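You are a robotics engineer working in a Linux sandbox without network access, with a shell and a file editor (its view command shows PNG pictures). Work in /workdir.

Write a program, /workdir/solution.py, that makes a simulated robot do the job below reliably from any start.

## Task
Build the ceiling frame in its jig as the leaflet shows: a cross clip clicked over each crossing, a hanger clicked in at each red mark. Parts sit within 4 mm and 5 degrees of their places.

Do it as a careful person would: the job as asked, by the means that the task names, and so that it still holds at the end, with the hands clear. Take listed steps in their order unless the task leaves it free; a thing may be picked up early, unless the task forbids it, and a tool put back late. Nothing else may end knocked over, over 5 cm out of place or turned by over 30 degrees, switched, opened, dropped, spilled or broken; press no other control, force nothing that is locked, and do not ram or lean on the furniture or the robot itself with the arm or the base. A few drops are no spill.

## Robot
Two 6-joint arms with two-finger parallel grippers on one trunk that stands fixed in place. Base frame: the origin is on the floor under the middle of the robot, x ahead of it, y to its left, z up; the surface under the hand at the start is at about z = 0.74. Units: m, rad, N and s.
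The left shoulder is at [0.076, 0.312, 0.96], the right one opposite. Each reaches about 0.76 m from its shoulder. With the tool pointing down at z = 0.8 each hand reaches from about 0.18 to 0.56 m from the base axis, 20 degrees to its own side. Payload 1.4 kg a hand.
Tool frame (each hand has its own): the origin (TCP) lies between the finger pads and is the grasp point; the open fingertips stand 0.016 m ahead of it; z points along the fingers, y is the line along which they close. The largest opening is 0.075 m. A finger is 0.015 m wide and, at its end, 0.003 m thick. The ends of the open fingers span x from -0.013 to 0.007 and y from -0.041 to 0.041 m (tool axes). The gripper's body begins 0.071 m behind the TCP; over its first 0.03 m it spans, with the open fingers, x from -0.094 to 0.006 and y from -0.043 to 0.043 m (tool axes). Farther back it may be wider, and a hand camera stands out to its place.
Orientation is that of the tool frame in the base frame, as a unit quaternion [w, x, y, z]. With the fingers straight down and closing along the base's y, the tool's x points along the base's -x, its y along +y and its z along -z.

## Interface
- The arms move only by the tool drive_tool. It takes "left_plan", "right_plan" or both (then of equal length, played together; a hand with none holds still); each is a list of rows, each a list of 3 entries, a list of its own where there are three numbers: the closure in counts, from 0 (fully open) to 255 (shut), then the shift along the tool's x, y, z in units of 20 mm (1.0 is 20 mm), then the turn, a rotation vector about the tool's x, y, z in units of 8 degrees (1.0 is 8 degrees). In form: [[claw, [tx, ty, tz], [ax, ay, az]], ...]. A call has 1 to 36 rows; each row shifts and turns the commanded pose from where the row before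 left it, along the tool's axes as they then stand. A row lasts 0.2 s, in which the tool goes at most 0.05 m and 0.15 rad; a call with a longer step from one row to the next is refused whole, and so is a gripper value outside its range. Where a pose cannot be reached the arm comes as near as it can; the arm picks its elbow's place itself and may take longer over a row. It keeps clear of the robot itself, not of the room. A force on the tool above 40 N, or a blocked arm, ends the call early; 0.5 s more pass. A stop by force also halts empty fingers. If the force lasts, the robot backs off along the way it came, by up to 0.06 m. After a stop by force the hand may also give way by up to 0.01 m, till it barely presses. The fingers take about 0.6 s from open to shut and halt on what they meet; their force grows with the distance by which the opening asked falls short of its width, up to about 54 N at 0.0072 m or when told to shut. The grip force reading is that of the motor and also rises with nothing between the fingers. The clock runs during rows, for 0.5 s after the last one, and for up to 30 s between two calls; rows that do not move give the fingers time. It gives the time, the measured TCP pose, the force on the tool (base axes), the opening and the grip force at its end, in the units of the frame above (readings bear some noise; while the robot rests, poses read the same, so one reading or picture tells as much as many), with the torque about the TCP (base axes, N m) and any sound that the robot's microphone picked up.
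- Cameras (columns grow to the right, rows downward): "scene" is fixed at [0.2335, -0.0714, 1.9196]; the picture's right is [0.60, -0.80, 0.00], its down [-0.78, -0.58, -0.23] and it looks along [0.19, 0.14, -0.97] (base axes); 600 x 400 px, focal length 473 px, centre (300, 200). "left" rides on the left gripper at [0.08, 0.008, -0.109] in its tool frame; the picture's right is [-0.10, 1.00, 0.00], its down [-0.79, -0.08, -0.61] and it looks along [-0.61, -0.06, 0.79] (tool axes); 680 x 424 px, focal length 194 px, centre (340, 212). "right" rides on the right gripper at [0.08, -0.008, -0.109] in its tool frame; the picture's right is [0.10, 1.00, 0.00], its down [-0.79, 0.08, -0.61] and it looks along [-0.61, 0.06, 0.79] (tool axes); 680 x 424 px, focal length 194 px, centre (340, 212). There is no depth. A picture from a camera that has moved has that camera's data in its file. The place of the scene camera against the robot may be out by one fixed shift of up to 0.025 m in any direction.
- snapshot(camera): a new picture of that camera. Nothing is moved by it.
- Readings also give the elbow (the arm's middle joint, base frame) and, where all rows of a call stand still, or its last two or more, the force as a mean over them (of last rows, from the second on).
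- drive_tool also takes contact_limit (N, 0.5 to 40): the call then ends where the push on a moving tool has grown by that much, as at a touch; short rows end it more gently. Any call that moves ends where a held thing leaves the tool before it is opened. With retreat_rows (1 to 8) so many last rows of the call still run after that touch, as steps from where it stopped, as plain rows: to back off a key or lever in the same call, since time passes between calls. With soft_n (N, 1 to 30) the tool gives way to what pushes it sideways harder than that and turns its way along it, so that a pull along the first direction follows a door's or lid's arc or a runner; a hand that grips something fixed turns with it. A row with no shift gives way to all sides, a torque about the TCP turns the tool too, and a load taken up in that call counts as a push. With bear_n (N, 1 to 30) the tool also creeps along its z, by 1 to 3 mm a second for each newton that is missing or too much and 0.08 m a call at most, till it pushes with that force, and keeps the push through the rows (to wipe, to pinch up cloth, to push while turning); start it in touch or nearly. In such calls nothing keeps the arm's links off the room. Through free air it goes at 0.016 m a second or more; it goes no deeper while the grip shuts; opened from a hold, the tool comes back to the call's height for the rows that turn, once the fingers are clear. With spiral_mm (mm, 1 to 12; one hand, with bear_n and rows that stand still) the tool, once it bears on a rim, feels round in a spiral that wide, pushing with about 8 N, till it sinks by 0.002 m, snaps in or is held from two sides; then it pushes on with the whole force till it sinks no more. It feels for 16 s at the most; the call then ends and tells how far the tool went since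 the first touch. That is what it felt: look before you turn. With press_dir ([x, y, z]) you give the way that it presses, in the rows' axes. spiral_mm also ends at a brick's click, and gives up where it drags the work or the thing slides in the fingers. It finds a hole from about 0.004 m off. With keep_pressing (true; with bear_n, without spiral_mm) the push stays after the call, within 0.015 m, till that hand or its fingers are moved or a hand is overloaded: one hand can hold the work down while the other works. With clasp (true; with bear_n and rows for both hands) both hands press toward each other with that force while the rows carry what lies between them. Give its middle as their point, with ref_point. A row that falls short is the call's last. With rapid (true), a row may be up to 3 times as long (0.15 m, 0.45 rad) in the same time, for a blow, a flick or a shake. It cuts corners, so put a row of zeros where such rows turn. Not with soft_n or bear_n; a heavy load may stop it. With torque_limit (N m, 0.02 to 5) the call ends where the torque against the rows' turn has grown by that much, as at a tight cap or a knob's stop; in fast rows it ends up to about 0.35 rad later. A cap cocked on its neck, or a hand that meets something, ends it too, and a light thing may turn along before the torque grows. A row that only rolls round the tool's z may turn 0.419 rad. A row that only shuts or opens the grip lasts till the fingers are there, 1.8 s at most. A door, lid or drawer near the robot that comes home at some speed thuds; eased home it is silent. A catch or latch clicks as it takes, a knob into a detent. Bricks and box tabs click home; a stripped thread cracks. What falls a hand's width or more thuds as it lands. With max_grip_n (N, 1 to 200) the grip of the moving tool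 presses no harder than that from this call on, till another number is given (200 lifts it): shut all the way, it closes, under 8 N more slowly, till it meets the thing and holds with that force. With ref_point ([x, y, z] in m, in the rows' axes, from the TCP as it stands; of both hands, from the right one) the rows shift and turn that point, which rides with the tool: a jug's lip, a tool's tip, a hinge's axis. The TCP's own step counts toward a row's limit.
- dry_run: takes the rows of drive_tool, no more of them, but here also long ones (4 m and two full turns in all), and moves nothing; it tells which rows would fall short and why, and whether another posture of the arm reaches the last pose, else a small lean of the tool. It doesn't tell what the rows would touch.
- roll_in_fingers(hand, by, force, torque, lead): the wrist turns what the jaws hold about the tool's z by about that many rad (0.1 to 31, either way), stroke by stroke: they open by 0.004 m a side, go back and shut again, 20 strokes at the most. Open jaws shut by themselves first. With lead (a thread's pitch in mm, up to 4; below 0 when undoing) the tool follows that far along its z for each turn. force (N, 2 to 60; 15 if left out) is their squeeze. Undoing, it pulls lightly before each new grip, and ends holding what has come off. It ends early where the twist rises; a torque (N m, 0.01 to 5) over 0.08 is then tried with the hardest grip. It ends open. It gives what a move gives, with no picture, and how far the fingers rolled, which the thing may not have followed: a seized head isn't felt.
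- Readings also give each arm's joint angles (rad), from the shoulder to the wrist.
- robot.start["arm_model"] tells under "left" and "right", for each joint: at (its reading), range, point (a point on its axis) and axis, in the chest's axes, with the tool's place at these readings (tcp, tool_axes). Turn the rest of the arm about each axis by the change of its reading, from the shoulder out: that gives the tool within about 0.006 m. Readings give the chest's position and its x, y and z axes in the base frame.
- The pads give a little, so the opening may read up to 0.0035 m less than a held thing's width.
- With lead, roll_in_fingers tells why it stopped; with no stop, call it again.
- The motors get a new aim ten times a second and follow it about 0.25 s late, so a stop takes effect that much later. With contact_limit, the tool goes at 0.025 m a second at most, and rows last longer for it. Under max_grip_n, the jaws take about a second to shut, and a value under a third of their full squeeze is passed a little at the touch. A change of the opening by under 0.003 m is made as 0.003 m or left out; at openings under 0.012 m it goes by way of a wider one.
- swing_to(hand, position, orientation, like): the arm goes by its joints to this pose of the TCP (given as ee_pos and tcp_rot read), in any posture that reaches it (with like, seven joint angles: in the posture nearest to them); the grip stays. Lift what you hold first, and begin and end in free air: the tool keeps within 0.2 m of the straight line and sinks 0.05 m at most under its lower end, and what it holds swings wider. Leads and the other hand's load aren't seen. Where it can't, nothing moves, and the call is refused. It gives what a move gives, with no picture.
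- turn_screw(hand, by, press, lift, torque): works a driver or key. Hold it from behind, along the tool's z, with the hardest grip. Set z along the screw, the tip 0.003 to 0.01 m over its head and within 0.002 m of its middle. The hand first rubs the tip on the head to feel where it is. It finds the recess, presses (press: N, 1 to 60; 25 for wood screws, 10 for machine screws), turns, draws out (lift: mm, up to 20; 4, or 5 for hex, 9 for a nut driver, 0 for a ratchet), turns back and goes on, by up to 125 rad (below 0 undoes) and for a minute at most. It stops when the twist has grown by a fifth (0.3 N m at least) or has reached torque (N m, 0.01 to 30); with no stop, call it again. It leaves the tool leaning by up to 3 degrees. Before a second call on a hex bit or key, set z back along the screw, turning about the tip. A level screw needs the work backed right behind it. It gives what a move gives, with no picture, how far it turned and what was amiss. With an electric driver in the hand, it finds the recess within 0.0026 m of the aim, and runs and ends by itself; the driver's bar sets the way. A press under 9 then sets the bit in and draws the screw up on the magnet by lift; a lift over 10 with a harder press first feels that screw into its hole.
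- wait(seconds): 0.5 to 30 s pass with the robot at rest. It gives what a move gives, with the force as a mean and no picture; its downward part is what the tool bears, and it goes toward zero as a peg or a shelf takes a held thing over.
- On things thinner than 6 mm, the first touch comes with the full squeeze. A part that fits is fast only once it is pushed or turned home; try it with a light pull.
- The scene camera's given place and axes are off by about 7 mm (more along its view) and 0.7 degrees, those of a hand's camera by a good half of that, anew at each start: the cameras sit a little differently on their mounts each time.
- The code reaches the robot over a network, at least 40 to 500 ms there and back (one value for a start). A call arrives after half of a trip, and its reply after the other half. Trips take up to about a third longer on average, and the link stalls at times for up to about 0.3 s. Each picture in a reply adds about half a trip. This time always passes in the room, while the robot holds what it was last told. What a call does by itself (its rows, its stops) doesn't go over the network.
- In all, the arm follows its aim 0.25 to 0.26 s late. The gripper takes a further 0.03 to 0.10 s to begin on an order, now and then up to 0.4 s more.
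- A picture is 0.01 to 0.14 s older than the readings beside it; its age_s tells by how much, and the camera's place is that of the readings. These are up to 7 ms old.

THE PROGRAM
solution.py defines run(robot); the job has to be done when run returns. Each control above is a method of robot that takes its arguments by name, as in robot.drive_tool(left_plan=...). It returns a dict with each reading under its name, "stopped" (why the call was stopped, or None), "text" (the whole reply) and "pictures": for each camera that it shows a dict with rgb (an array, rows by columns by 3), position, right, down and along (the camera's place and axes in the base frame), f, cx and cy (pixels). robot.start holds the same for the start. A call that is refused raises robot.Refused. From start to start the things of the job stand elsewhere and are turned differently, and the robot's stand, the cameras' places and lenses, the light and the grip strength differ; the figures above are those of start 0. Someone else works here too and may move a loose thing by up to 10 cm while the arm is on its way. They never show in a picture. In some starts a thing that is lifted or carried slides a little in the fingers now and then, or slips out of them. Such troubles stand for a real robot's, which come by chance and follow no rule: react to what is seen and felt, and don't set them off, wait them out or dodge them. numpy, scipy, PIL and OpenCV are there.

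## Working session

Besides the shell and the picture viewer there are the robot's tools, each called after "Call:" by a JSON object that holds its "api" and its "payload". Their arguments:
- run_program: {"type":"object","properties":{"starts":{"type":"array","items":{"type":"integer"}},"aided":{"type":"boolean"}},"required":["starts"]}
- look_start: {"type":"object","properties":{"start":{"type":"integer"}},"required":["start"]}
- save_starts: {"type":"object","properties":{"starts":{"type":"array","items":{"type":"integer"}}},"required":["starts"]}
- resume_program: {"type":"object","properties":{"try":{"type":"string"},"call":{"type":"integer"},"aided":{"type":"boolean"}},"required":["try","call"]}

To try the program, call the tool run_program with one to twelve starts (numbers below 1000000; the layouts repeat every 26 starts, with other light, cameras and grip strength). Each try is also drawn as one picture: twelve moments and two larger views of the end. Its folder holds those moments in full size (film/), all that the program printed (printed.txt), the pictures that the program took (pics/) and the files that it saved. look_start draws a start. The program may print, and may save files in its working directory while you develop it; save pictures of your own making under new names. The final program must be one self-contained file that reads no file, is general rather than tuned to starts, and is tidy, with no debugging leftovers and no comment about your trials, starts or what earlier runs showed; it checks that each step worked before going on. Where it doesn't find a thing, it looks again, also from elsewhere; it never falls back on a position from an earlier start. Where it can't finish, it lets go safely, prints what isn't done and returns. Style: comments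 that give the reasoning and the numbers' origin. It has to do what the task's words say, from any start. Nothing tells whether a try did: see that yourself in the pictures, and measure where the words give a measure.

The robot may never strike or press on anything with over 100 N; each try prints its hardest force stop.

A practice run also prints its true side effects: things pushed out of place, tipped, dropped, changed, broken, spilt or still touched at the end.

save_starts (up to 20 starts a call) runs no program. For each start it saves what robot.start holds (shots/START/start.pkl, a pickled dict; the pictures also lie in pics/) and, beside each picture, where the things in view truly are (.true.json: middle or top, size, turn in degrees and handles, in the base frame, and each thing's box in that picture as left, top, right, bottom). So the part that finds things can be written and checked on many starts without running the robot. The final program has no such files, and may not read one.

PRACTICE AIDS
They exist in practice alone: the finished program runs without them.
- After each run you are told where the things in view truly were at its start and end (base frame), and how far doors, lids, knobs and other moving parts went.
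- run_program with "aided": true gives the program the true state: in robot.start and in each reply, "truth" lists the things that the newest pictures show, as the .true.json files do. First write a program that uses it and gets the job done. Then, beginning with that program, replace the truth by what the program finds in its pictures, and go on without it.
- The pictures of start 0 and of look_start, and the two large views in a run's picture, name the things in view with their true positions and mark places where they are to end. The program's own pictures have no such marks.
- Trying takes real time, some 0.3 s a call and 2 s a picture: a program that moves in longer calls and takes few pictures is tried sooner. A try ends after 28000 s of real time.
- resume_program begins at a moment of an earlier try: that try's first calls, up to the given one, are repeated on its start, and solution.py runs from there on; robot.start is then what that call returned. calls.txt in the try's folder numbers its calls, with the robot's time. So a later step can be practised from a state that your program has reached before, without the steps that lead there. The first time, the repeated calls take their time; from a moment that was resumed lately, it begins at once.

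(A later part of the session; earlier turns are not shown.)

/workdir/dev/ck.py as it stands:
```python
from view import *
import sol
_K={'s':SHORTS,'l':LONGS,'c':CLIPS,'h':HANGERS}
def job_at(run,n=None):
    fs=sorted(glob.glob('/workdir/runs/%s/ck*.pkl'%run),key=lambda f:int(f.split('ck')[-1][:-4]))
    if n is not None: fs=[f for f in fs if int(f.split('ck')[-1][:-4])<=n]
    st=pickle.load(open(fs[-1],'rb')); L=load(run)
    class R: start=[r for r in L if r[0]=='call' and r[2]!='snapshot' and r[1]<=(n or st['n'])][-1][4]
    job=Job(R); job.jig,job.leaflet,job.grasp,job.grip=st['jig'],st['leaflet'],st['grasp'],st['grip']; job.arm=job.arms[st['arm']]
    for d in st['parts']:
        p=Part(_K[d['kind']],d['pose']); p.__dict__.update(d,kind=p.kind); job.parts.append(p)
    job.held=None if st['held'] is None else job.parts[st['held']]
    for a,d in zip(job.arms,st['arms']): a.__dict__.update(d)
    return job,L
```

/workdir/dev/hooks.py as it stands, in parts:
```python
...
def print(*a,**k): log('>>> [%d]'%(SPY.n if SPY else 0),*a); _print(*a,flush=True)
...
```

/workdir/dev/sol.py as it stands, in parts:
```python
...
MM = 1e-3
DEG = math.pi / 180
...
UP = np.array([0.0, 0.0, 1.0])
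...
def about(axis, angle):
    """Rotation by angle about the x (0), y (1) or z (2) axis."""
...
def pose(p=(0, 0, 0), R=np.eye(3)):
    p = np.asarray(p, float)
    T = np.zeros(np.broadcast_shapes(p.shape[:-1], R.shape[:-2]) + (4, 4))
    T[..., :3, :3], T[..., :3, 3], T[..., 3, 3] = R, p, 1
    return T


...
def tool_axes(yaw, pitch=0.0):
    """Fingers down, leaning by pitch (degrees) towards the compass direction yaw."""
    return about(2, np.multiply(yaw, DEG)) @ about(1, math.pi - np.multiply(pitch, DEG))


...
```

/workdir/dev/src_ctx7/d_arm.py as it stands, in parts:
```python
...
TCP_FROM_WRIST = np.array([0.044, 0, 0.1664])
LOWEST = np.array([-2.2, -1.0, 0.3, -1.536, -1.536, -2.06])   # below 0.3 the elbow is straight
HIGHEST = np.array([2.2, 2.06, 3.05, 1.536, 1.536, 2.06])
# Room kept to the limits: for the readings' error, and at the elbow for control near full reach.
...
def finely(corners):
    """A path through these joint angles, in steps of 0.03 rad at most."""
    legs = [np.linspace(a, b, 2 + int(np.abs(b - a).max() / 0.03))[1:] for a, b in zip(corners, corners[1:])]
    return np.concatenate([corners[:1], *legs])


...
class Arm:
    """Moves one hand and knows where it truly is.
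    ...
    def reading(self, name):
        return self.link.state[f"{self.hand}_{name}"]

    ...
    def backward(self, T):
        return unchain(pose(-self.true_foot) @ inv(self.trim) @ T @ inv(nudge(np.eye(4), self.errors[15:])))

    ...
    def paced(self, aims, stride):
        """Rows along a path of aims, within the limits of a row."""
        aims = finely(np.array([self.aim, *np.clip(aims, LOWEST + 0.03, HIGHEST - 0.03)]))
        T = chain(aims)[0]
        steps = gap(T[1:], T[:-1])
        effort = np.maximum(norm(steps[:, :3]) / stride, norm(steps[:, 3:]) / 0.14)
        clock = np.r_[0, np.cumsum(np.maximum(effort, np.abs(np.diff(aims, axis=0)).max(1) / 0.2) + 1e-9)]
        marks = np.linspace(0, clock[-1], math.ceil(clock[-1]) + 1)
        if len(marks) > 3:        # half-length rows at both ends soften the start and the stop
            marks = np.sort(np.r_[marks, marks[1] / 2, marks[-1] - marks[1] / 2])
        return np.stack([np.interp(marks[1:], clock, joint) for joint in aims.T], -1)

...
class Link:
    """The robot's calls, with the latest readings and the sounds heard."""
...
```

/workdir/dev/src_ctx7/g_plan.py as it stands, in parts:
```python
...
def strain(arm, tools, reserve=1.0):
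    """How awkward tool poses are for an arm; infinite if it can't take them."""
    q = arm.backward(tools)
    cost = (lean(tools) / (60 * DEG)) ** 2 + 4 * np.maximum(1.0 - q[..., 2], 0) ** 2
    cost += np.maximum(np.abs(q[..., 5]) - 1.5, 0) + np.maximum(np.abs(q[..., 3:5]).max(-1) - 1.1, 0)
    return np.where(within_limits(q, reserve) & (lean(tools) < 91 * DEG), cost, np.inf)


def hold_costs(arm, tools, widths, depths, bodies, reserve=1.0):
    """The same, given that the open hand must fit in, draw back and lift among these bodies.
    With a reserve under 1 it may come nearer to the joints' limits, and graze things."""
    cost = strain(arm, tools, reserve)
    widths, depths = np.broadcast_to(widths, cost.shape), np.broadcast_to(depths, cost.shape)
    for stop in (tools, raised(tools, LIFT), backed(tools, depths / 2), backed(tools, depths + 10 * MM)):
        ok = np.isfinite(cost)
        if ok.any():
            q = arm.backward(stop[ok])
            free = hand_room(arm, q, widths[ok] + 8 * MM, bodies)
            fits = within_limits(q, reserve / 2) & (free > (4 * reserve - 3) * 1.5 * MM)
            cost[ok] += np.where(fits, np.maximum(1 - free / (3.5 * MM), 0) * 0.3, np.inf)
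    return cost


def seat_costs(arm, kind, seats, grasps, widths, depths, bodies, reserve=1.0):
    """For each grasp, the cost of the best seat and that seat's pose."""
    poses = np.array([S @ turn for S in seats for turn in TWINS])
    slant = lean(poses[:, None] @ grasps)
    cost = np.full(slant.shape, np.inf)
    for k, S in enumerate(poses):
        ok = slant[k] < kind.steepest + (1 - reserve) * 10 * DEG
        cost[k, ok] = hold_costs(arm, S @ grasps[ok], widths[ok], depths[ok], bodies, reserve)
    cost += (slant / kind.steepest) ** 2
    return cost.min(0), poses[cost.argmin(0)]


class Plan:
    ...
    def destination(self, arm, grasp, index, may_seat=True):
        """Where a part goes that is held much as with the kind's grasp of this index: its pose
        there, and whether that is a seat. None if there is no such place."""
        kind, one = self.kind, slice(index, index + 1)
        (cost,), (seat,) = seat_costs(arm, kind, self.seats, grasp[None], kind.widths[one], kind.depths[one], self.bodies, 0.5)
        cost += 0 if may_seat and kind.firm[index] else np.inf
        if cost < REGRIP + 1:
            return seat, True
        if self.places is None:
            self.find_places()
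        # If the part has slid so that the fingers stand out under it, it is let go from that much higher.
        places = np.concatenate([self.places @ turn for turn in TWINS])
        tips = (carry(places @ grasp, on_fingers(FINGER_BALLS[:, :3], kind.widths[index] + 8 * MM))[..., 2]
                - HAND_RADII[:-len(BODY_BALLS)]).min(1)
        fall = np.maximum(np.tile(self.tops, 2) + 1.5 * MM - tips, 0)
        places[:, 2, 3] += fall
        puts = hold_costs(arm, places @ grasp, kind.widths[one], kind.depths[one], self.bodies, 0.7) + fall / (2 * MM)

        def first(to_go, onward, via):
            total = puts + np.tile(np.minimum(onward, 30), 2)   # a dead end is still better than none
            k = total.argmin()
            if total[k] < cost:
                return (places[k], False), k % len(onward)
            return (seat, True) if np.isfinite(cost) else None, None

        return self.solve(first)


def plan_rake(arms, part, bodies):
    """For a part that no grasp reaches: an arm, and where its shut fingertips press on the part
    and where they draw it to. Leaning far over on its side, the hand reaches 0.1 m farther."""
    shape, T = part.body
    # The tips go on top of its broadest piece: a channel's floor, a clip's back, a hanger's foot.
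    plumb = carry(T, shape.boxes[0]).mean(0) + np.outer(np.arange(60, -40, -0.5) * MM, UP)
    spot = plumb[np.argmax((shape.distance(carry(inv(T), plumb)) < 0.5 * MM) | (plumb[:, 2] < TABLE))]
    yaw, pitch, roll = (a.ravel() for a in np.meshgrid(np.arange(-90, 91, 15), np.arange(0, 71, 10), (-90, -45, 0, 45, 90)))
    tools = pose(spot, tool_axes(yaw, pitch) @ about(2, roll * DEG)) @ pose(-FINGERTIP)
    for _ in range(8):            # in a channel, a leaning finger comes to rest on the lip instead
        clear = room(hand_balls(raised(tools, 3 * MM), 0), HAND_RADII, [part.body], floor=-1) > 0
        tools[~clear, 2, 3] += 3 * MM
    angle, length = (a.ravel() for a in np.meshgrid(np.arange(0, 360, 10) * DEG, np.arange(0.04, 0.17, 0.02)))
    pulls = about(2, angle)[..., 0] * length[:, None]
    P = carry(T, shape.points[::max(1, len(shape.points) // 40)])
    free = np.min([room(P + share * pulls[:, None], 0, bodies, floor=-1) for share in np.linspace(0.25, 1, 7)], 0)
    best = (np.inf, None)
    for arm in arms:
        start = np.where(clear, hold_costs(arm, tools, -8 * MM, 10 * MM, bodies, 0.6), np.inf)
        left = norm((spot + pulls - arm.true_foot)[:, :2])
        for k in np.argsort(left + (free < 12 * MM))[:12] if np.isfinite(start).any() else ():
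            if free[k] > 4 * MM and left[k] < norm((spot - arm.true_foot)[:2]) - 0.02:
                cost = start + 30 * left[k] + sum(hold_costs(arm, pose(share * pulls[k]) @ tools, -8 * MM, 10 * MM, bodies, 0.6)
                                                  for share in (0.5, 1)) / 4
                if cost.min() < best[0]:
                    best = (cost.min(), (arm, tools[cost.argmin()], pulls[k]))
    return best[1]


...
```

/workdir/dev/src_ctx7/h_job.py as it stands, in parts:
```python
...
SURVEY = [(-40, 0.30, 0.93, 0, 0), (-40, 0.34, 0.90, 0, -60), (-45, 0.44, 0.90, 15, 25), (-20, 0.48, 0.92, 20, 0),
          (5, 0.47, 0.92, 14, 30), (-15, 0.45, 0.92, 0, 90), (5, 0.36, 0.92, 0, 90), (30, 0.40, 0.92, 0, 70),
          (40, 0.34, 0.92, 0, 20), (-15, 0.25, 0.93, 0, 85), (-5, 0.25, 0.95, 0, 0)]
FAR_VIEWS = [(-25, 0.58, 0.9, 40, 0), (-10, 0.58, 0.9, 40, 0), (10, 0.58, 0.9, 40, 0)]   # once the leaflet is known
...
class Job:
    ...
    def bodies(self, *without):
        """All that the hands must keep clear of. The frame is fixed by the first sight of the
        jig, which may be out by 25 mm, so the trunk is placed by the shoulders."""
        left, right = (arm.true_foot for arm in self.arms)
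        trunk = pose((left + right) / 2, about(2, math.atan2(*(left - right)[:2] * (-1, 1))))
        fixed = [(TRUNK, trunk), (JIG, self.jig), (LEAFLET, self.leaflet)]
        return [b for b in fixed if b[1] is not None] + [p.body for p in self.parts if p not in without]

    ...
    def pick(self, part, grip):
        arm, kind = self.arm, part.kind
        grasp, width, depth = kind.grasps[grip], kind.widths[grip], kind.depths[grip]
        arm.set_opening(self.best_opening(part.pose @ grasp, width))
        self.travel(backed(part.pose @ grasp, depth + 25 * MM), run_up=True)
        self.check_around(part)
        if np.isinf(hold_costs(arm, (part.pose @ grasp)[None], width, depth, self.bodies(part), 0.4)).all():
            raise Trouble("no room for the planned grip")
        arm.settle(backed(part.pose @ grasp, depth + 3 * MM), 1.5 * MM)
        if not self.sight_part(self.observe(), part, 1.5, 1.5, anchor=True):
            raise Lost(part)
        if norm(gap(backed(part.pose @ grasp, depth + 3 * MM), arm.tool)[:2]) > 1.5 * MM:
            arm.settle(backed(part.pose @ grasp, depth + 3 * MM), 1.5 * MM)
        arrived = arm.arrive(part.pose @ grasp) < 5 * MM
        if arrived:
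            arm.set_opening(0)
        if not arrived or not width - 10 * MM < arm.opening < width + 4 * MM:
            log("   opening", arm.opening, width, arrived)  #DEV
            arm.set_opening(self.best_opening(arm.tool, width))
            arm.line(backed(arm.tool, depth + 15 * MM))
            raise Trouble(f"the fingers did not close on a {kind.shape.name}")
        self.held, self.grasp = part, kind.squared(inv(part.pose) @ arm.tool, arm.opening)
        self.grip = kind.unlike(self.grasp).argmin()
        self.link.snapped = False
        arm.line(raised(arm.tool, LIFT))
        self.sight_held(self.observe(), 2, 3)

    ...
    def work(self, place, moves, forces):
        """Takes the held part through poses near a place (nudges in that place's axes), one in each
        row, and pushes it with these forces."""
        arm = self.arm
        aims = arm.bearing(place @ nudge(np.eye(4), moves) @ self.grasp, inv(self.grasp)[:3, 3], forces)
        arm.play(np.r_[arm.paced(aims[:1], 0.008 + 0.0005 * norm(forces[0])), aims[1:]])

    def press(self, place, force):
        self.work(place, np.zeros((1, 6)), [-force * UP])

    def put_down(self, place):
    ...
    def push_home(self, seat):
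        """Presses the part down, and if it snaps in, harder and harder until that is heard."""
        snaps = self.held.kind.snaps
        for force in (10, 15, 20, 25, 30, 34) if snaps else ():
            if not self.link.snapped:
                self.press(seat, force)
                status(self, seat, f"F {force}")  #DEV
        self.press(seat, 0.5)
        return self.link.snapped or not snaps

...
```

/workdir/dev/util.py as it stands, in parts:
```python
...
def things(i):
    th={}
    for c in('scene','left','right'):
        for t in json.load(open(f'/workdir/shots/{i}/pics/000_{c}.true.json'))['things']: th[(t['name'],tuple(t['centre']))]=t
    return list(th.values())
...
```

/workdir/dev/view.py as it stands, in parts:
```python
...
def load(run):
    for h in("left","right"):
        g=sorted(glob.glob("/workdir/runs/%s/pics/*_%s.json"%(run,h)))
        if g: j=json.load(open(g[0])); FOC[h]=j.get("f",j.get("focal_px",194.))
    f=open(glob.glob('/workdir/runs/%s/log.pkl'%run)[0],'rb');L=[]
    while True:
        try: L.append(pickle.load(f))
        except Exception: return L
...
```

```bash
cd /workdir && cat src/f_search.py; cat build.py; ls dev; ps aux | grep t_det | head -3; cat /tmp/det017.txt
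```

```text
# ---------------------------------------------------------------------------------------------
# Searching for parts whose place is not known: many poses are tried against several pictures.
# ---------------------------------------------------------------------------------------------

class Ground:
    """A height map of the table and of what is known to lie on it."""
    CELL, CORNER, SIZE = 2 * MM, np.array([0, -1.2]), (600, 1200)

    def __init__(self, bodies):
        self.height = np.full(self.SIZE, TABLE, np.float32)
        for body in bodies:
            self.add(*body)

    def add(self, shape, T):
        for box in shape.boxes:
            corners = carry(T, np.stack(np.meshgrid(*box.T), -1).reshape(-1, 3))
            outline = cv2.convexHull(self.cells(corners)[:, ::-1].copy())
            top = cv2.fillConvexPoly(np.zeros_like(self.height), outline, corners[:, 2].max())
            self.height = np.maximum(self.height, top)

    def taken(self, shape, T):
        """Whether something else lies where this would lie."""
        P = shape.middle + 0.8 * (shape.points - shape.middle)
        return (self.under(carry(T, P)) > TABLE + MM).mean() > 0.15

    def cells(self, P):
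        return np.rint((P[..., :2] - self.CORNER) / self.CELL).astype(np.int32)

    def under(self, P):
        return self.height[tuple(np.moveaxis(np.clip(self.cells(P), 0, np.subtract(self.SIZE, 1)), -1, 0))]

    def drop(self, shape, poses):
        """Lowers each pose until it touches, and lets it tip for as long as its middle sinks."""
        P = shape.points[::max(1, len(shape.points) // 50)] - shape.middle

        def lowered(T):
            Q = carry(T, P)
            return raised(T, (self.under(Q) - Q[..., 2]).max(1)[:, None])

        poses = lowered(poses @ pose(shape.middle))
        uneven = np.nonzero(np.ptp(self.under(carry(poses, P)), axis=1) > 0)[0]
        for angle in np.repeat([12, 6, 3, 1.5], 3) * DEG if len(uneven) else ():
            tipped = lowered(nudge(poses[uneven], RNG.normal(size=(len(uneven), 6)) * (0, 0, 0, angle, angle, 0)))
            lower = tipped[:, 2, 3] < poses[uneven, 2, 3]
            poses[uneven[lower]] = tipped[lower]
        return poses @ pose(-shape.middle)


def rate_across(pictures, shape, P, D, poses, tolerance):
    """The mean of each pose's two best ratings, among the pictures that show it from near by."""
    middles = carry(poses, shape.middle[None])[:, 0]
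    ratings = np.full((len(pictures) + 2, len(poses)), 0.25)
    for rating, pic in zip(ratings, pictures):
        distance = norm(middles - pic.camera[:3, 3])
        near = np.nonzero(distance < 0.45)[0]
        near = near[pic.shows(middles[near], [])]
        if len(near):
            # Far off, a pixel is coarse, and any pose finds edges: the tolerance shrinks to match.
            for group, scale in ((near[distance[near] < 0.32], 1), (near[distance[near] >= 0.32], 0.7)):
                if len(group):
                    rating[group] = pic.rate(P, D, poses[group], tolerance * scale)
    return np.sort(ratings, 0)[-2:].mean(0)


def propose(pictures, shape, rest, area, ground, tipping, count):
    """The likeliest poses of a shape that lies on this rest, with its middle in the area."""
    centre, half = area
    from_above = ~shape.hides(inv(rest)[:3, 2] * 10, shape.points)
    order = draw(from_above * shape.weights, 70)
    P, D = shape.points[order], shape.directions[order]
    # One pose per 8 x 8 mm, and per turn that moves the part's ends by 10 mm.
    arm = norm((shape.hi - shape.lo) @ np.abs(rest[:2, :3].T)) / 2
    turns = math.pi if abs(rest[2, 2]) > 0.9 else 2 * math.pi
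    total = int(np.prod(np.divide(half, 4 * MM)) * turns * max(arm, 0.05) / 0.01)
    poses, ratings = [], []
    for first in range(0, total, 20000):
        u = np.outer(np.arange(first, first + 20000), 1.22074408 ** -np.arange(1.0, 4)) % 1   # an even spread
        T = centre @ pose((2 * u - 1) * (*half, 0), about(2, u[:, 2] * turns)) @ rest
        T = ground.drop(shape, T) if tipping else T[ground.under(T[:, :3, 3]) < TABLE + MM]
        rating = rate_across(pictures, shape, P[:30], D[:30], T, 6)
        best = np.argsort(-rating)[:max(200, 3000 * 20000 // total)]
        poses.append(T[best])
        ratings.append(rating[best])
    poses, rating = np.concatenate(poses), np.concatenate(ratings)
    scatter = np.array([3 * MM, 3 * MM, tipping * 1.5 * MM, *[tipping * 2 * MM / arm] * 2, 3 * MM / arm])
    for keep, tolerance, size in ((1500, 4, 1), (500, 3, 0.5), (200, 3, 0.3)):
        # Each survivor is replaced by the best of its variants, so that no part crowds out another.
        poses = np.repeat(poses[np.argsort(-rating)[:keep]], 8, 0) @ pose(shape.middle)
        poses = nudge(poses, RNG.normal(size=(len(poses), 6)) * scatter * size) @ pose(-shape.middle)
        rating = rate_across(pictures, shape, P, D, poses, tolerance).reshape(-1, 8)
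        poses, rating = poses[rating.argmax(1) + 8 * np.arange(len(rating))], rating.max(1)
        rating[~leading(poses, rating, shape, 3)] = 0
    return [(rating[k], poses[k]) for k in np.argsort(-rating * leading(poses, rating, shape, 1))[:count]]


def leading(poses, rating, shape, count):
    """Marks the poses that have fewer than count better ones close by."""
    middles, axes = carry(poses, shape.middle[None])[:, 0], poses[:, :3, 0]
    close = (cdist(middles, middles) < 12 * MM) & (np.abs(axes @ axes.T) > math.cos(15 * DEG))
    return (close & (rating > rating[:, None])).sum(1) < count


def verify(pictures, shape, T, bodies, tipping):
    """Fits a proposed pose in the three pictures that show it best, and joins the results."""
    P = carry(T, shape.points[::3])
    worth = [pic.shows(P, [(shape, T), *bodies]).mean() / norm(P.mean(0) - pic.camera[:3, 3]) ** 2 for pic in pictures]
    views = [k for k in np.argsort(worth)[-3:] if worth[k] > max(0.8, 0.25 * max(worth))]
    if not views:
        return Match(T)
    doubt = spread((2.5, 2.5, 0.5 + 2 * tipping), (0.3 + 3 * tipping, 0.3 + 3 * tipping, 3))
    matches = [locate(pictures[k], shape, T, doubt + pictures[k].doubt(T), bodies, tries=300, keep=1) for k in views]
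    weights = np.array([worth[k] for k in views])
    score = np.average([m.score for m in matches], weights=weights)
    weights *= [m.score ** 4 + 1e-9 for m in matches]
    return Match(nudge(T, np.average([gap(m.pose, T) for m in matches], 0, weights)), score)


def search(pictures, shape, rests, count, area, bodies, tipping, least):
    """Up to count poses of a shape among the known bodies; with tipping, also on top of them.
    The area is a pose on the table and half its length and width. Real parts score about 0.8,
    chance about 0.45; none is taken under least."""
    ground, found, doubtful = Ground(bodies), [], []

    def accept(match, score):
        if match.score > score and len(found) < count and (tipping or not ground.taken(shape, match.pose)):
            found.append(match.pose)
            ground.add(shape, match.pose)

    proposals = [p for rest in rests for p in propose(pictures, shape, rest, area, ground, tipping, 40)]
    for rating, T in sorted(proposals, key=lambda p: -p[0]):
        if len(found) < count and len(doubtful) < 25 and (tipping or not ground.taken(shape, T)):
            doubtful.append(verify(pictures, shape, T, bodies + [(shape, S) for S in found], tipping))
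            accept(doubtful[-1], 0.85 if tipping else 0.76)
            log(f"   {shape.name} {rating:.2f} {doubtful[-1].score:.2f} {np.round(T[:3, 3], 3)} {T[2, 2]:.1f}")  #DEV
    for match in sorted(doubtful, key=lambda m: -m.score):
        accept(match, least)
    return found


def find_leaflet(pictures, jig):
    """The leaflet stands behind the jig and faces the robot."""
    places = jig @ grid(np.arange(0.2, 0.4, 0.008), np.arange(-0.12, 0.12, 0.008), np.arange(-9, 10, 1.5) * DEG, 0)
    places = places @ LEAFLET_ON_FOOT
    return places[sum(pic.rate(LEAFLET.points[::3], LEAFLET.directions[::3], places, 4) for pic in pictures).argmax()]
import sys,glob,re
mode=sys.argv[1] if len(sys.argv)>1 else 'lib'
src=''.join(open(f).read() for f in sorted(glob.glob('/workdir/src/*.py')))
open('/workdir/dev/sol.py','w').write(src)
if mode=='final':
    out=[l for l in src.split('\n') if '#DEV' not in l]
    open('/workdir/solution.py','w').write('\n'.join(out))
elif mode!='lib':
    open('/workdir/solution.py','w').write(src+'\n'+open('/workdir/dev/hooks.py').read()+'\n'+(open(mode).read() if mode!='dev' else ''))
__pycache__
armcal.py
b_held.py
b_part.py
ba2.py
ba3.py
bench
bench.py
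ck.py
finger.py
hooks.py
jig7.pkl
jigba.py
jigfit.py
jigs.pkl
lay2.py
layouts.py
leaf.pkl
lg.sh
mkbench.py
mkleaf.py
modelba.py
partba.py
reach.py
rect.py
show.py
sol.py
src_ctx3
src_ctx4
src_ctx5
src_ctx6
src_ctx7
t1.py
t_arm.py
t_beam.py
t_calls.py
t_cmd.py
t_cov.py
t_det.py
t_drop.py
t_felt.py
t_finger.py
t_fric.py
t_fric2.py
t_ins.py
t_jig.py
t_leaf.py
t_leaf2.py
t_oor.py
t_plan.py
t_rim.py
t_stiff.py
t_sv.py
t_tr.py
t_truth.py
t_txt.py
t_z.py
util.py
view.py
vis.py
x1.py
x2.py
x3.py
x4.py
x5.py
x6.py
x7.py
xcommon.py
xlib.py
agent     6656  0.0  0.0   4320  2660 ?        S    07:03   0:00 grep t_det
```

```bash
cd /workdir && cat dev/hooks.py | head -120; ls; ls tries 2>/dev/null | tail -5; cat dev/t_plan.py
```

```text
# ================= development hooks =================
import os as _os, sys as _sys, pickle as _pk, time as _time, json as _json, traceback as _tb, resource as _res
np.set_printoptions(precision=2,suppress=True,linewidth=170)
_START=int(_os.getcwd().split('start')[-1].split('_')[0].split('-')[0]) if 'start' in _os.getcwd() else -1
_KINDS={'s':SHORTS,'l':LONGS,'c':CLIPS,'h':HANGERS}
_LOG=open('dev.txt','w'); _print=print
def log(*a): _print(*a,file=_LOG,flush=True)
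def print(*a,**k): log('>>> [%d]'%(SPY.n if SPY else 0),*a); _print(*a,flush=True)
class Spy:
    def __init__(s,robot,n0=0):
        s.r=robot; s.start=robot.start; s.n=n0; s.f=open('log.pkl','wb'); s.t0=_time.time(); s.last=robot.start; s.wait_=0; s.truth=None
    def rec(s,*a): _pk.dump(a,s.f); s.f.flush()
    def __getattr__(s,name):
        fn=getattr(s.r,name)
        if name=='Refused': return fn
        def call(**kw):
            t=_time.time(); o=fn(**kw); s.n+=1; s.wait_+=_time.time()-t
            if name!='snapshot': s.last=o
            s.truth=o.get('truth') or s.truth
            s.rec('call',s.n,name,kw,{k:v for k,v in o.items() if k!='pictures'})
            if name!='snapshot':
                extra=[l for l in o.get('text','').split('\n') if not l.startswith(('t:','left_','right_','chest','left joints','right joints','truth','stops so far'))]
                if extra: log('   [%d]'%s.n,' | '.join(extra)[:250])
            return o
        return call
SPY=None
_look=Arm.look
def _look2(self):
    pic=_look(self); pic.id=SPY.n
    SPY.rec('pic',pic.id,self.hand,cv2.imencode('.png',pic.rgb)[1],pic.tool,pic.mount,pic.opening,self.read_joints); del pic.rgb; return pic
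Arm.look=_look2
_locate=locate
def locate(pic,shape,expected,doubt,others=(),*a,**k):
    m=_locate(pic,shape,expected,doubt,others,*a,**k); who=_sys._getframe(1).f_code.co_name
    if SPY and hasattr(pic,'id') and who not in('find_jig','verify','<listcomp>'):
        SPY.rec('fit',pic.id,shape.name,pic.tool,expected,doubt,[(s.name,T) for s,T in others],m.pose,m.score,m.seen,m.odd,who)
        e=gap(m.pose,expected)
        if m.seen: log('      #%d %s %s sc %.2f seen %.2f odd %.1f'%(pic.id,who,shape.name,m.score,m.seen,m.odd),np.round(e[:3]*1000,1),np.round(e[3:]/DEG,1))
    return m
def mark(job,tag):
    st=dict(n=SPY.n,surveys=job.surveys,jig=job.jig,leaflet=job.leaflet,parts=[dict(p.__dict__,kind=p.kind.shape.name[0]) for p in job.parts],grasp=job.grasp,grip=job.grip,arm=job.arms.index(job.arm),
            held=job.parts.index(job.held) if job.held else None,arms=[{k:v for k,v in a.__dict__.items() if k!='link'} for a in job.arms])
    _pk.dump(st,open('ck%d.pkl'%SPY.n,'wb'))
    log('== call %d t %.0f real %.0f (calls %.0f cpu %.0f, %d MB): %s, seated %d/%d'%(SPY.n,SPY.last['t'],_time.time()-SPY.t0,SPY.wait_,_time.process_time(),_res.getrusage(0).ru_maxrss/1024,tag,sum(p.seat is not None for p in job.parts),len(job.parts)))
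    if tag in('surveyed','found again') and SPY.truth:
        try: log('   truth err',[(p.kind.shape.name[0],round(1000*min(norm(np.array(t['centre'])-p.middle) for t in SPY.truth))) for p in job.parts])
        except Exception: pass
def restore(job,path):
    st=_pk.load(open(path,'rb')); job.jig,job.leaflet,job.grasp,job.grip=st['jig'],st['leaflet'],st['grasp'],st['grip']; job.parts=[]; job.surveys=st['surveys']; job.arm=job.arms[st['arm']]
    for d in st['parts']:
        p=Part(_KINDS[d['kind']],d['pose']); p.__dict__.update(d,kind=p.kind); job.parts.append(p)
    job.held=None if st['held'] is None else job.parts[st['held']]
    for a,d in zip(job.arms,st['arms']): a.__dict__.update(d)
    SPY.n=st['n']
_Job=Job; CK=[None]
def Job(robot):
    global SPY
    SPY=Spy(robot); job=_Job(SPY)
    if CK[0]: restore(job,'/workdir/runs/'+CK[0])
    return job
def status(job,seat,tag):
    a=job.arm; T=a.tool@inv(job.grasp); e=gap(T,seat); F=np.array(a.reading('force')); M=np.array(a.reading('torque'))+np.cross(a.tool[:3,3]-T[:3,3],[0,0,F[2]])
    log('  ',tag,'[%d]'%SPY.n,np.round(e[:3]*1000,1),np.round(e[3:]/DEG,1),'F',F,'M',np.round(M,2),a.opening); return e
_run=run
def run(robot):
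    try: _run(robot)
    except BaseException: log(_tb.format_exc()); raise
_drive=Link.drive
def _drive2(self,arguments):
    if SPY and (SPY.n>CAP[0] or _time.time()-SPY.t0>CAP[1]): raise SystemExit('dev cap')
    return _drive(self,arguments)
Link.drive=_drive2; CAP=[1100,3600]
build.py
dev
pics
runs
shots
solution.py
src
start0
v
import time; t0=time.time()
from util import *
import sol
print('import %.1f'%(time.time()-t0),[len(k.grasps) for k in (SHORTS,LONGS,CLIPS,HANGERS)])
class R: start=pickle.load(open('/workdir/shots/0/start.pkl','rb'))
link=Link(R); arms=[Arm(link,h) for h in('left','right')]
for i in (map(int,sys.argv[1:]) if len(sys.argv)>1 else range(26)):
    J=true_jig(i); parts=true_parts(i); t0=time.time()
    fixed=[(JIG,J),(TRUNK,pose((.06,0,.96))),(LEAFLET,true_leaflet(i))]
    bw=lambda *ps: fixed+[p.body for p in parts if p not in ps]
    out=[]
    for kind,seats in STEPS:
        seats=[J@s for s in seats]; n=0
        while seats and n<14:
            n+=1; loose=[p for p in parts if p.kind is kind and p.seat is None]
            pl=Plan(arms,J,kind,seats,bw()); c=pl.choose(loose,bw) if loose else None
            if c is None and loose:
                p=min(loose,key=lambda p:min(norm(p.pose[:3,3]-a.foot) for a in arms)); r=plan_rake(arms,p,bw(p))
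                if r: out.append('RAKE%s%d:%s%s'%(r[0].hand[0],lean(r[1])/DEG,np.round(p.pose[:2,3],2),np.round(r[2][:2],2))); p.pose=pose(r[2])@p.pose; continue
            if c is None:
                out.append('!!%s%s'%(kind.shape.name[:2],[np.round(p.pose[:2,3],2).tolist() for p in loose])); break
            p,a,g=c; a=arms[a]; l0=lean(p.pose@kind.grasps[g])/DEG
            d=pl.destination(a,kind.grasps[g],g)
            if d is None: out.append('!!dest'); break
            T,final=d
            out.append('%s%s%d%s%s%d'%(kind.shape.name[0],a.hand[0].upper(),l0,'' if kind.firm[g] else '*','>' if final else '~' if T[2,2]>.9 else '_',lean(T@kind.grasps[g])/DEG))
            p.lay(T)
            if final: p.seat=T; seats=[s for s in seats if norm(s[:3,3]-T[:3,3])>.01]
    print(i,J[:2,3],len(parts),'%.0fs'%(time.time()-t0),len(out),' '.join(out),flush=True)
```

```bash
cd /workdir && cat dev/lg.sh; cat dev/b_held.py; cat dev/b_part.py; cat dev/t_ins.py; cat dev/t_det.py
```

```text
#!/bin/bash
# lg.sh RUN from to [pattern to drop]  : compact log between call numbers
awk -v a=$2 -v b=$3 '{ if (match($0,/(#|call |\[)[0-9]+[] ]/)) { s=substr($0,RSTART,RLENGTH); gsub(/[^0-9]/,"",s); if ($0 ~ /^ *#|^==|^>>>|rim|light|^   F |^   \[/) n=s+0 } if (n>=a && n<=b) print }' /workdir/runs/$1/dev.txt | grep -v "^   [a-z]* \?[a-z]* 0\.[0-9][0-9] 0\.[0-9][0-9] " | grep -v "${4:-observe jig}" | sed -e 's/  */ /g' -e 's/\[ /[/g' -e 's/ \]/]/g' -e 's/real .*MB)//' -e 's/channel//' -e 's/sight_//' | cut -c1-170
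from bench import *
rng=np.random.default_rng(1)
def hdoubt(tool,T,mm,deg,skew=.7):
    askew=skew+deg/10
    return levered(spread((mm,.5+mm/20,mm),(askew,deg,askew),tool[:3,:3]),T[:3,3]-carry(tool,PAD[None])[0])+spread(.1,.05)
def fit(p,sh,T,ot,mm,deg):
    ms=[]
    for mm,deg in((mm,deg),(10,10)):
        ms.append(locate(p,sh,T,hdoubt(p.tool,T,mm,deg),ot,1000+500*round(mm)))
    m=best_of(ms,(0,.015))
    if m is ms[1]: m=locate(p,sh,m.pose,hdoubt(p.tool,m.pose,4,5),ot,1500); ms.append(m)
    return m,ms
if __name__=='__main__':
  for nm in sys.argv[2:]:
    S=[o for o in ALL if o['name'].startswith(nm) and o['who']=='sight_held' and good(o,o['result'],3 if o['jig'] else 0)]
    S=S[::max(1,len(S)//int(sys.argv[1]))]; R={}
    t0=time.time()
    for o in S:
        p=getpic(o); sh=SH[o['name']]; ot=others(o); T0=o['result']; pad=p.tool@pose(PAD)
        for lab,mm,deg in(('none',0,0),('small',4,5),('large',10,12)):
            a=rng.uniform(0,6.3); d=pose((mm*MM*math.cos(a),0,mm*MM*math.sin(a)*(1 if nm in('clip','hanger') else .3)),about(1,deg*DEG*rng.uniform(-1,1)))
            m,ms=fit(p,sh,pad@d@inv(pad)@T0,ot,1.5,2)
            R.setdefault(lab,[]).append((good(o,m.pose,3.2),m.score,ms[0].score,len(ms),*np.r_[err(o,m.pose)]))
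            if not good(o,m.pose,3.2): print('  ',lab,o['run'],o['n'],np.r_[err(o,m.pose)].round(),[(round(float(x.score),2),round(x.extent)) for x in ms])
    for lab,v in R.items():
        v=np.array(v); g=v[:,0]>0; print(nm,lab,g.sum(),len(v),'score',np.percentile(v[g,1],[0,5,25,50,95]),'wide',(v[:,3]>2).mean().round(2),'err',v[g,4:].mean(0),v[g,4:].std(0))
    print('%.1fs each'%((time.time()-t0)/len(S)/3))
from bench import *
rng=np.random.default_rng(1)
for nm in sys.argv[2:]:
    S=[o for o in ALL if o['name'].startswith(nm) and o['who']=='sight_part' and good(o,o['result'],3 if o['jig'] else 7) and o['score']>.55]
    S=S[::max(1,len(S)//int(sys.argv[1]))]; R={}
    for o in S:
        p=getpic(o); sh=SH[o['name']]; ot=others(o); T0=o['result']
        doubt=spread((5,5,1.5),(.6,.6,4))
        for lab in('none','along','any'):
            d={'none':np.zeros(6),'along':np.r_[T0[:3,:3]@(UP if nm=='hanger' and T0[2,2]<.5 else np.eye(3)[0])*(1,1,0)*rng.uniform(.015,.08)*rng.choice([-1,1]),0,0,0],
               'any':np.r_[about(2,rng.uniform(0,6.3))[:,0]*rng.uniform(.015,.1),0,0,rng.normal()*.2]}[lab]
            m=locate(p,sh,nudge(T0,d),doubt,ot,1300,2); e=gap(m.pose,T0); ok=norm(e[:3])<3.5*MM and norm(e[3:])<4*DEG
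            R.setdefault(lab,[]).append((ok,m.score,m.seen,o['centre'][2]>.757 and nm!='hanger'))
            if (lab=='none' and (not ok or m.score<.6)) or (not ok and m.score>.66): print('  ',lab,o['run'],o['n'],(e/np.repeat([MM,DEG],3)).round(),round(m.score,2),round(m.seen,2))
    for lab,v in R.items():
        v=np.array(v); g=v[:,0]>0; print(nm,lab,g.sum(),len(v),'right',np.percentile(v[g,1],[0,5,25,50,95]) if g.any() else '','wrong',np.percentile(v[~g,1],[50,75,95,100]) if (~g).any() else '')
from ck import *
import os,re,collections
rows=[]
for run in sorted(d for d in os.listdir('/workdir/runs') if d.startswith(tuple(sys.argv[1:]))):
  L={r[1]:r for r in load(run) if r[0]=='call'}
  cur=None; kind=None
  for l in open(f'/workdir/runs/{run}/dev.txt'):
    m=re.match(r'picking (\w+) ?(?:channel)? (left|right)',l)
    if m: kind,hand=m.groups()
    m=re.match(r'to seat \[(.*)\] up .* lean (\d+)',l)
    if m: cur=dict(run=run,kind=kind,hand=hand,seat=m.group(1).split(),lean=int(m.group(2)),aims=0,att=0,F=0,snap=0,q=None,tr='',n=0); rows.append(cur)
    if cur is None: continue
    if l.startswith('  aim'): cur['aims']+=1
    m=re.match(r'== call (\d+).*aimed',l)
    if m:
        cur['att']+=1; n=int(m.group(1)); cur['n']=n
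        while L[n][2]=='snapshot': n-=1
        cur['q']=L[n][4][hand+'_joint angles']
    m=re.match(r'\s+F (\d+) ',l)
    if m: cur['F']=int(m.group(1))
    if 'heard: snap' in l: cur['snap']=1
    if 'Trouble' in l: cur['tr']=l.split('Trouble:')[1][:40].strip(); cur=None
    elif 'stepped' in l: cur=None
for k in('short','long','clip','hanger'):
    R=[r for r in rows if r['kind']==k]
    print(k,len(R),'attempts',sorted(collections.Counter(r['att'] for r in R).items()),'F',sorted(collections.Counter(r['F'] for r in R if not r['tr']).items()),'troubles',sum(bool(r['tr']) for r in R))
R=[r for r in rows if r['q'] and r['kind'] in('clip','hanger')]
for name,f,edges in(('elbow',lambda r:r['q'][3],(0,.65,.8,1,1.3,1.8,3)),('lean',lambda r:r['lean'],(0,8,15,22,30,50))):
  for k in('clip','hanger'):
    for a,b in zip(edges,edges[1:]):
        S=[r for r in R if a<=f(r)<b and r['kind']==k]
        if S: print(name,k,a,b,'n',len(S),'first %.2f'%np.mean([r['att']==1 and not r['tr'] for r in S]),'att %.2f'%np.mean([r['att'] for r in S]),'aims/att %.1f'%(sum(r['aims'] for r in S)/sum(r['att'] for r in S)),'tr',sum(bool(r['tr']) for r in S))
for r in rows:
    if r['tr'] or r['att']>2 or r['F']>=25: print(r['run'],r['n'],r['kind'],r['hand'],r['seat'],'lean',r['lean'],'att',r['att'],'F',r['F'],'elbow',r['q'] and r['q'][3],r['tr'])
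from view import *
import sol
def survey_of(run):
    L=load(run); ck=pickle.load(open(sorted(glob.glob('/workdir/runs/%s/ck*.pkl'%run),key=lambda f:int(f.split('ck')[-1][:-4]))[0],'rb'))
    class R: start=pickle.load(open('/workdir/shots/0/start.pkl','rb'))
    arms={}
    for d in ck['arms']:
        a=Arm(Link(R),d['hand']); a.__dict__.update(d); arms[a.hand]=a
    fits={r[1]:r for r in L if r[0]=='fit' and r[2]=='jig'}; pics=[]
    for r in L:
        if r[0]=='pic' and r[1]<=ck['n']:
            p=mkpic(r); a=arms[p.hand]; f=fits.get(r[1])
            if f and f[8]>.62 and f[9]>.15: p.tool=ck['jig']@inv(f[7])@f[3]; p.tool_doubt=spread(1,.3)
            else: p.tool=a.predict(p.q)[0]; p.tool_doubt=a.doubt(p.q)
            pics.append(p)
    return pics,ck['jig']
if __name__=='__main__':
  LOG=[]; sol.log=lambda x:LOG.append(x.split())
  for run in sys.argv[1:]:
    pics,J=survey_of(run); start=int(run.split('start')[1]); M=J@inv(true_jig(start)); tp=true_parts(start)
    t0=time.time(); lf=find_leaflet(pics,J); print(run,len(pics),'leaflet',gap(lf@inv(LEAFLET_ON_FOOT),J),'%.1fs'%(time.time()-t0))
    bodies=[(JIG,J),(TRUNK,pose((.06,0,.96))),(LEAFLET,lf)]
    for kind,n,rests in((LONGS,2,1),(SHORTS,3,1),(CLIPS,6,1),(HANGERS,4,3)):
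        t0=time.time(); F=search(pics,kind.shape,kind.rests[:rests],n,(J@pose((.155,0,0)),(.325,.8)),bodies,False,.6)
        bodies+=[(kind.shape,T) for T in F]; mid=lambda T:carry(T,kind.shape.middle[None])[0]
        print(kind.shape.name,'%.1fs'%(time.time()-t0),'ERR',[round(min([norm(mid(T)-mid(M@p.pose))*1000 for T in F],default=999)) for p in tp if p.kind is kind],sorted([float(l[2 if 'channel' in l else 1+0]) if 0 else float(l[3 if 'channel' in l else 2]) for l in LOG])[::-1][:n+3]); LOG.clear()
```

```bash
cd /workdir && ls runs | tr '\n' ' '; python - <<'E'
import re,glob,numpy as np,collections
D=collections.defaultdict(list)
for f in glob.glob('runs/01[5-7]*/dev.txt'):
    for l in open(f):
        m=re.match(r'\s+F (\d+) \[(\d+)\].*F \[(.*?)\]',l)
        if m:
            F=[float(x) for x in m.group(3).split()]
            D[int(m.group(1))].append((F[2],f.split('/')[1],m.group(2)))
for k in sorted(D):
    v=np.array([x[0] for x in D[k]]); print(k,len(v),np.percentile(v,[0,2,10,50,90,100]).round(1),sorted(D[k])[:3])
E
```

```text
003_start1 004_start7 005_start22 006_start7 007_start23 008_start23 009_start23 010_start23 011_start23 012_start23 013_start22 013_start7 014_start15 014_start18 014_start22 014_start3 015_start15 015_start18 015_start22 015_start5 016_start1 016_start10 016_start15 016_start2 016_start22 016_start3 016_start6 016_start7 017_start0 017_start11 017_start12 017_start13 017_start14 017_start16 017_start17 017_start4 017_start8 017_start9 8 59 [ 6.5  7.1  8.   9.5 11.7 13.2] [(6.5, '016_start2', '410'), (7.1, '016_start7', '402'), (7.2, '016_start1', '636')]
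10 101 [ 9.4  9.6 10.  11.2 12.6 14.2] [(9.4, '017_start12', '653'), (9.5, '017_start16', '330'), (9.6, '017_start11', '183')]
13 59 [10.7 11.9 12.5 13.7 15.  16.9] [(10.7, '016_start2', '411'), (11.9, '015_start18', '207'), (12.1, '016_start3', '200')]
15 98 [12.9 13.3 14.1 15.5 17.3 19.2] [(12.9, '017_start12', '217'), (12.9, '017_start17', '428'), (13.3, '017_start0', '655')]
18 57 [15.7 15.8 16.3 17.8 19.5 21.8] [(15.7, '016_start10', '682'), (15.8, '016_start7', '197'), (16.0, '016_start3', '680')]
20 63 [15.8 17.9 18.5 19.9 21.3 22.5] [(15.8, '017_start9', '239'), (17.9, '017_start11', '851'), (18.0, '017_start13', '419')]
23 13 [21.3 21.4 21.9 22.6 23.6 23.7] [(21.3, '016_start7', '175'), (21.9, '016_start6', '1738'), (21.9, '016_start6', '2419')]
25 2 [25.4 25.4 25.5 25.7 25.9 26. ] [(25.4, '017_start16', '357'), (26.0, '017_start16', '376')]
28 1 [28. 28. 28. 28. 28. 28.] [(28.0, '016_start2', '935')]
30 1 [28.4 28.4 28.4 28.4 28.4 28.4] [(28.4, '017_start16', '358')]
33 1 [31.5 31.5 31.5 31.5 31.5 31.5] [(31.5, '016_start2', '936')]
34 1 [6.6 6.6 6.6 6.6 6.6 6.6] [(6.6, '017_start16', '359')]
```

```bash
cd /workdir && python - <<'E'
import re
def sub(f,a,b,n=1):
    s=open('src/'+f).read(); assert s.count(a)>=1,(f,a); assert n==0 or s.count(a)==n,(f,a,s.count(a)); open('src/'+f,'w').write(s.replace(a,b))
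sub('d_arm.py',"""LOWEST = np.array([-2.2, -1.0, 0.3, -1.536, -1.536, -2.06])   # below 0.3 the elbow is straight
""","""# The elbow is straight at 0.24. Near that, the force reckoned from the motors is wild and stops the arm.
LOWEST = np.array([-2.2, -1.0, 0.5, -1.536, -1.536, -2.06])
""")
sub('d_arm.py',"""        \"\"\"Rows along a path of aims, within the limits of a row.\"\"\"
        aims = finely(""","""        \"\"\"Rows along a path of aims, within the limits of a row. Where the elbow must be bent more,
        shoulder and wrist make up for it, so that the hand comes nearer and does not sink.\"\"\"
        aims = aims + np.outer(np.maximum(LOWEST[2] + 0.03 - aims[:, 2], 0), (0, -0.5, 1, -0.5, 0, 0))
        aims = finely(""")
sub('g_plan.py',"4 * np.maximum(1.0 - q[..., 2], 0) ** 2","4 * np.maximum(1.1 - q[..., 2], 0) ** 2")
sub('g_plan.py','''def hold_costs(arm, tools, widths, depths, bodies, reserve=1.0):
    """The same, given that the open hand must fit in, draw back and lift among these bodies.
    With a reserve under 1 it may come nearer to the joints' limits, and graze things."""''','''def hold_costs(arm, tools, widths, depths, bodies, reserve=1.0, margin=1.5 * MM):
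    """The same, given that the open hand must fit in, draw back and lift among these bodies.
    With a reserve under 1 it may come nearer to the joints' limits."""''')
sub('g_plan.py',"(free > (4 * reserve - 3) * 1.5 * MM)","(free > margin)")
sub('g_plan.py',"def seat_costs(arm, kind, seats, grasps, widths, depths, bodies, reserve=1.0):","def seat_costs(arm, kind, seats, grasps, widths, depths, bodies, reserve=1.0, margin=1.5 * MM):")
sub('g_plan.py',"depths[ok], bodies, reserve)\n    cost += (slant / kind.steepest) ** 2","depths[ok], bodies, reserve, margin)\n    cost += 0.7 * (slant / kind.steepest) ** 2")
sub('g_plan.py',"kind.widths[one], kind.depths[one], self.bodies, 0.5)","kind.widths[one], kind.depths[one],\n                                      self.bodies, 0.6, 0.3 * MM)")
sub('g_plan.py',"self.bodies, 0.7) + fall","self.bodies, 0.7, 0) + fall")
sub('g_plan.py',"10 * MM, bodies, 0.6)","10 * MM, bodies, 0.4, -MM)",2)
sub('h_job.py',"self.bodies(part), 0.4)).all()","self.bodies(part), 0.4, -2 * MM)).all()")
sub('h_job.py',"(10, 15, 20, 25, 30, 34)","(10, 15, 20, 24, 28)")
sub('h_job.py','''        self.work(place, np.zeros((1, 6)), [-force * UP])
''','''        """Under a hard push the robot may give up its aim unasked. The force then reads far too low."""
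        self.work(place, np.zeros((1, 6)), [-force * UP])
        if force >= 15 and self.arm.reading("force")[2] < force / 2:
            self.arm.aim = self.arm.read_joints
''')
E
python build.py; cd dev; export OMP_NUM_THREADS=1 OPENBLAS_NUM_THREADS=1; cat > t_view.py <<'E'
from util import *
class R: start=pickle.load(open('/workdir/shots/0/start.pkl','rb'))
a=Arm(Link(R),'left')
for azimuth,reach,height,pitch,turn in SURVEY+FAR_VIEWS:
    p = a.true_foot + about(2, azimuth * DEG)[:, 0] * reach
    T = pose((p[0], p[1], height), tool_axes((azimuth + turn), pitch)); print(azimuth,reach,height,pitch,turn,a.backward(T).round(2))
print(a.backward(pose((0.22, 0.5, 0.97), tool_axes(50))).round(2))
E
python t_view.py; cat /tmp/det017.txt
```

```text
-40 0.3 0.93 0 0 [-0.7   0.29  1.69  1.16  0.    0.  ]
-40 0.34 0.9 0 -60 [-0.8   0.39  1.68  1.07  0.    0.94]
-45 0.44 0.9 15 25 [-0.79  0.61  1.33  0.97 -0.11 -0.42]
-20 0.48 0.92 20 0 [-0.35  0.68  1.14  0.97  0.    0.  ]
5 0.47 0.92 14 30 [ 0.09  0.78  0.97  1.18 -0.12 -0.51]
-15 0.45 0.92 0 90 [-0.16  0.75  1.03  1.36 -0.   -1.47]
5 0.36 0.92 0 90 [ 0.21  0.37  1.63  1.15 -0.   -1.45]
30 0.4 0.92 0 70 [ 0.62  0.58  1.31  1.25 -0.   -1.12]
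40 0.34 0.92 0 20 [ 0.74  0.44  1.52  1.18 -0.   -0.31]
-15 0.25 0.93 0 85 [-0.09 -0.03  2.06  1.12 -0.   -1.31]
-5 0.25 0.95 0 0 [-0.09  0.09  1.85  1.2   0.    0.  ]
-25 0.58 0.9 40 0 [-0.44  0.8   1.14  0.51 -0.   -0.  ]
-10 0.58 0.9 40 0 [-0.17  0.8   1.14  0.51 -0.    0.  ]
10 0.58 0.9 40 0 [ 0.17  0.8   1.14  0.51  0.   -0.  ]
[0.89 0.11 1.75 1.28 0.   0.02]
```

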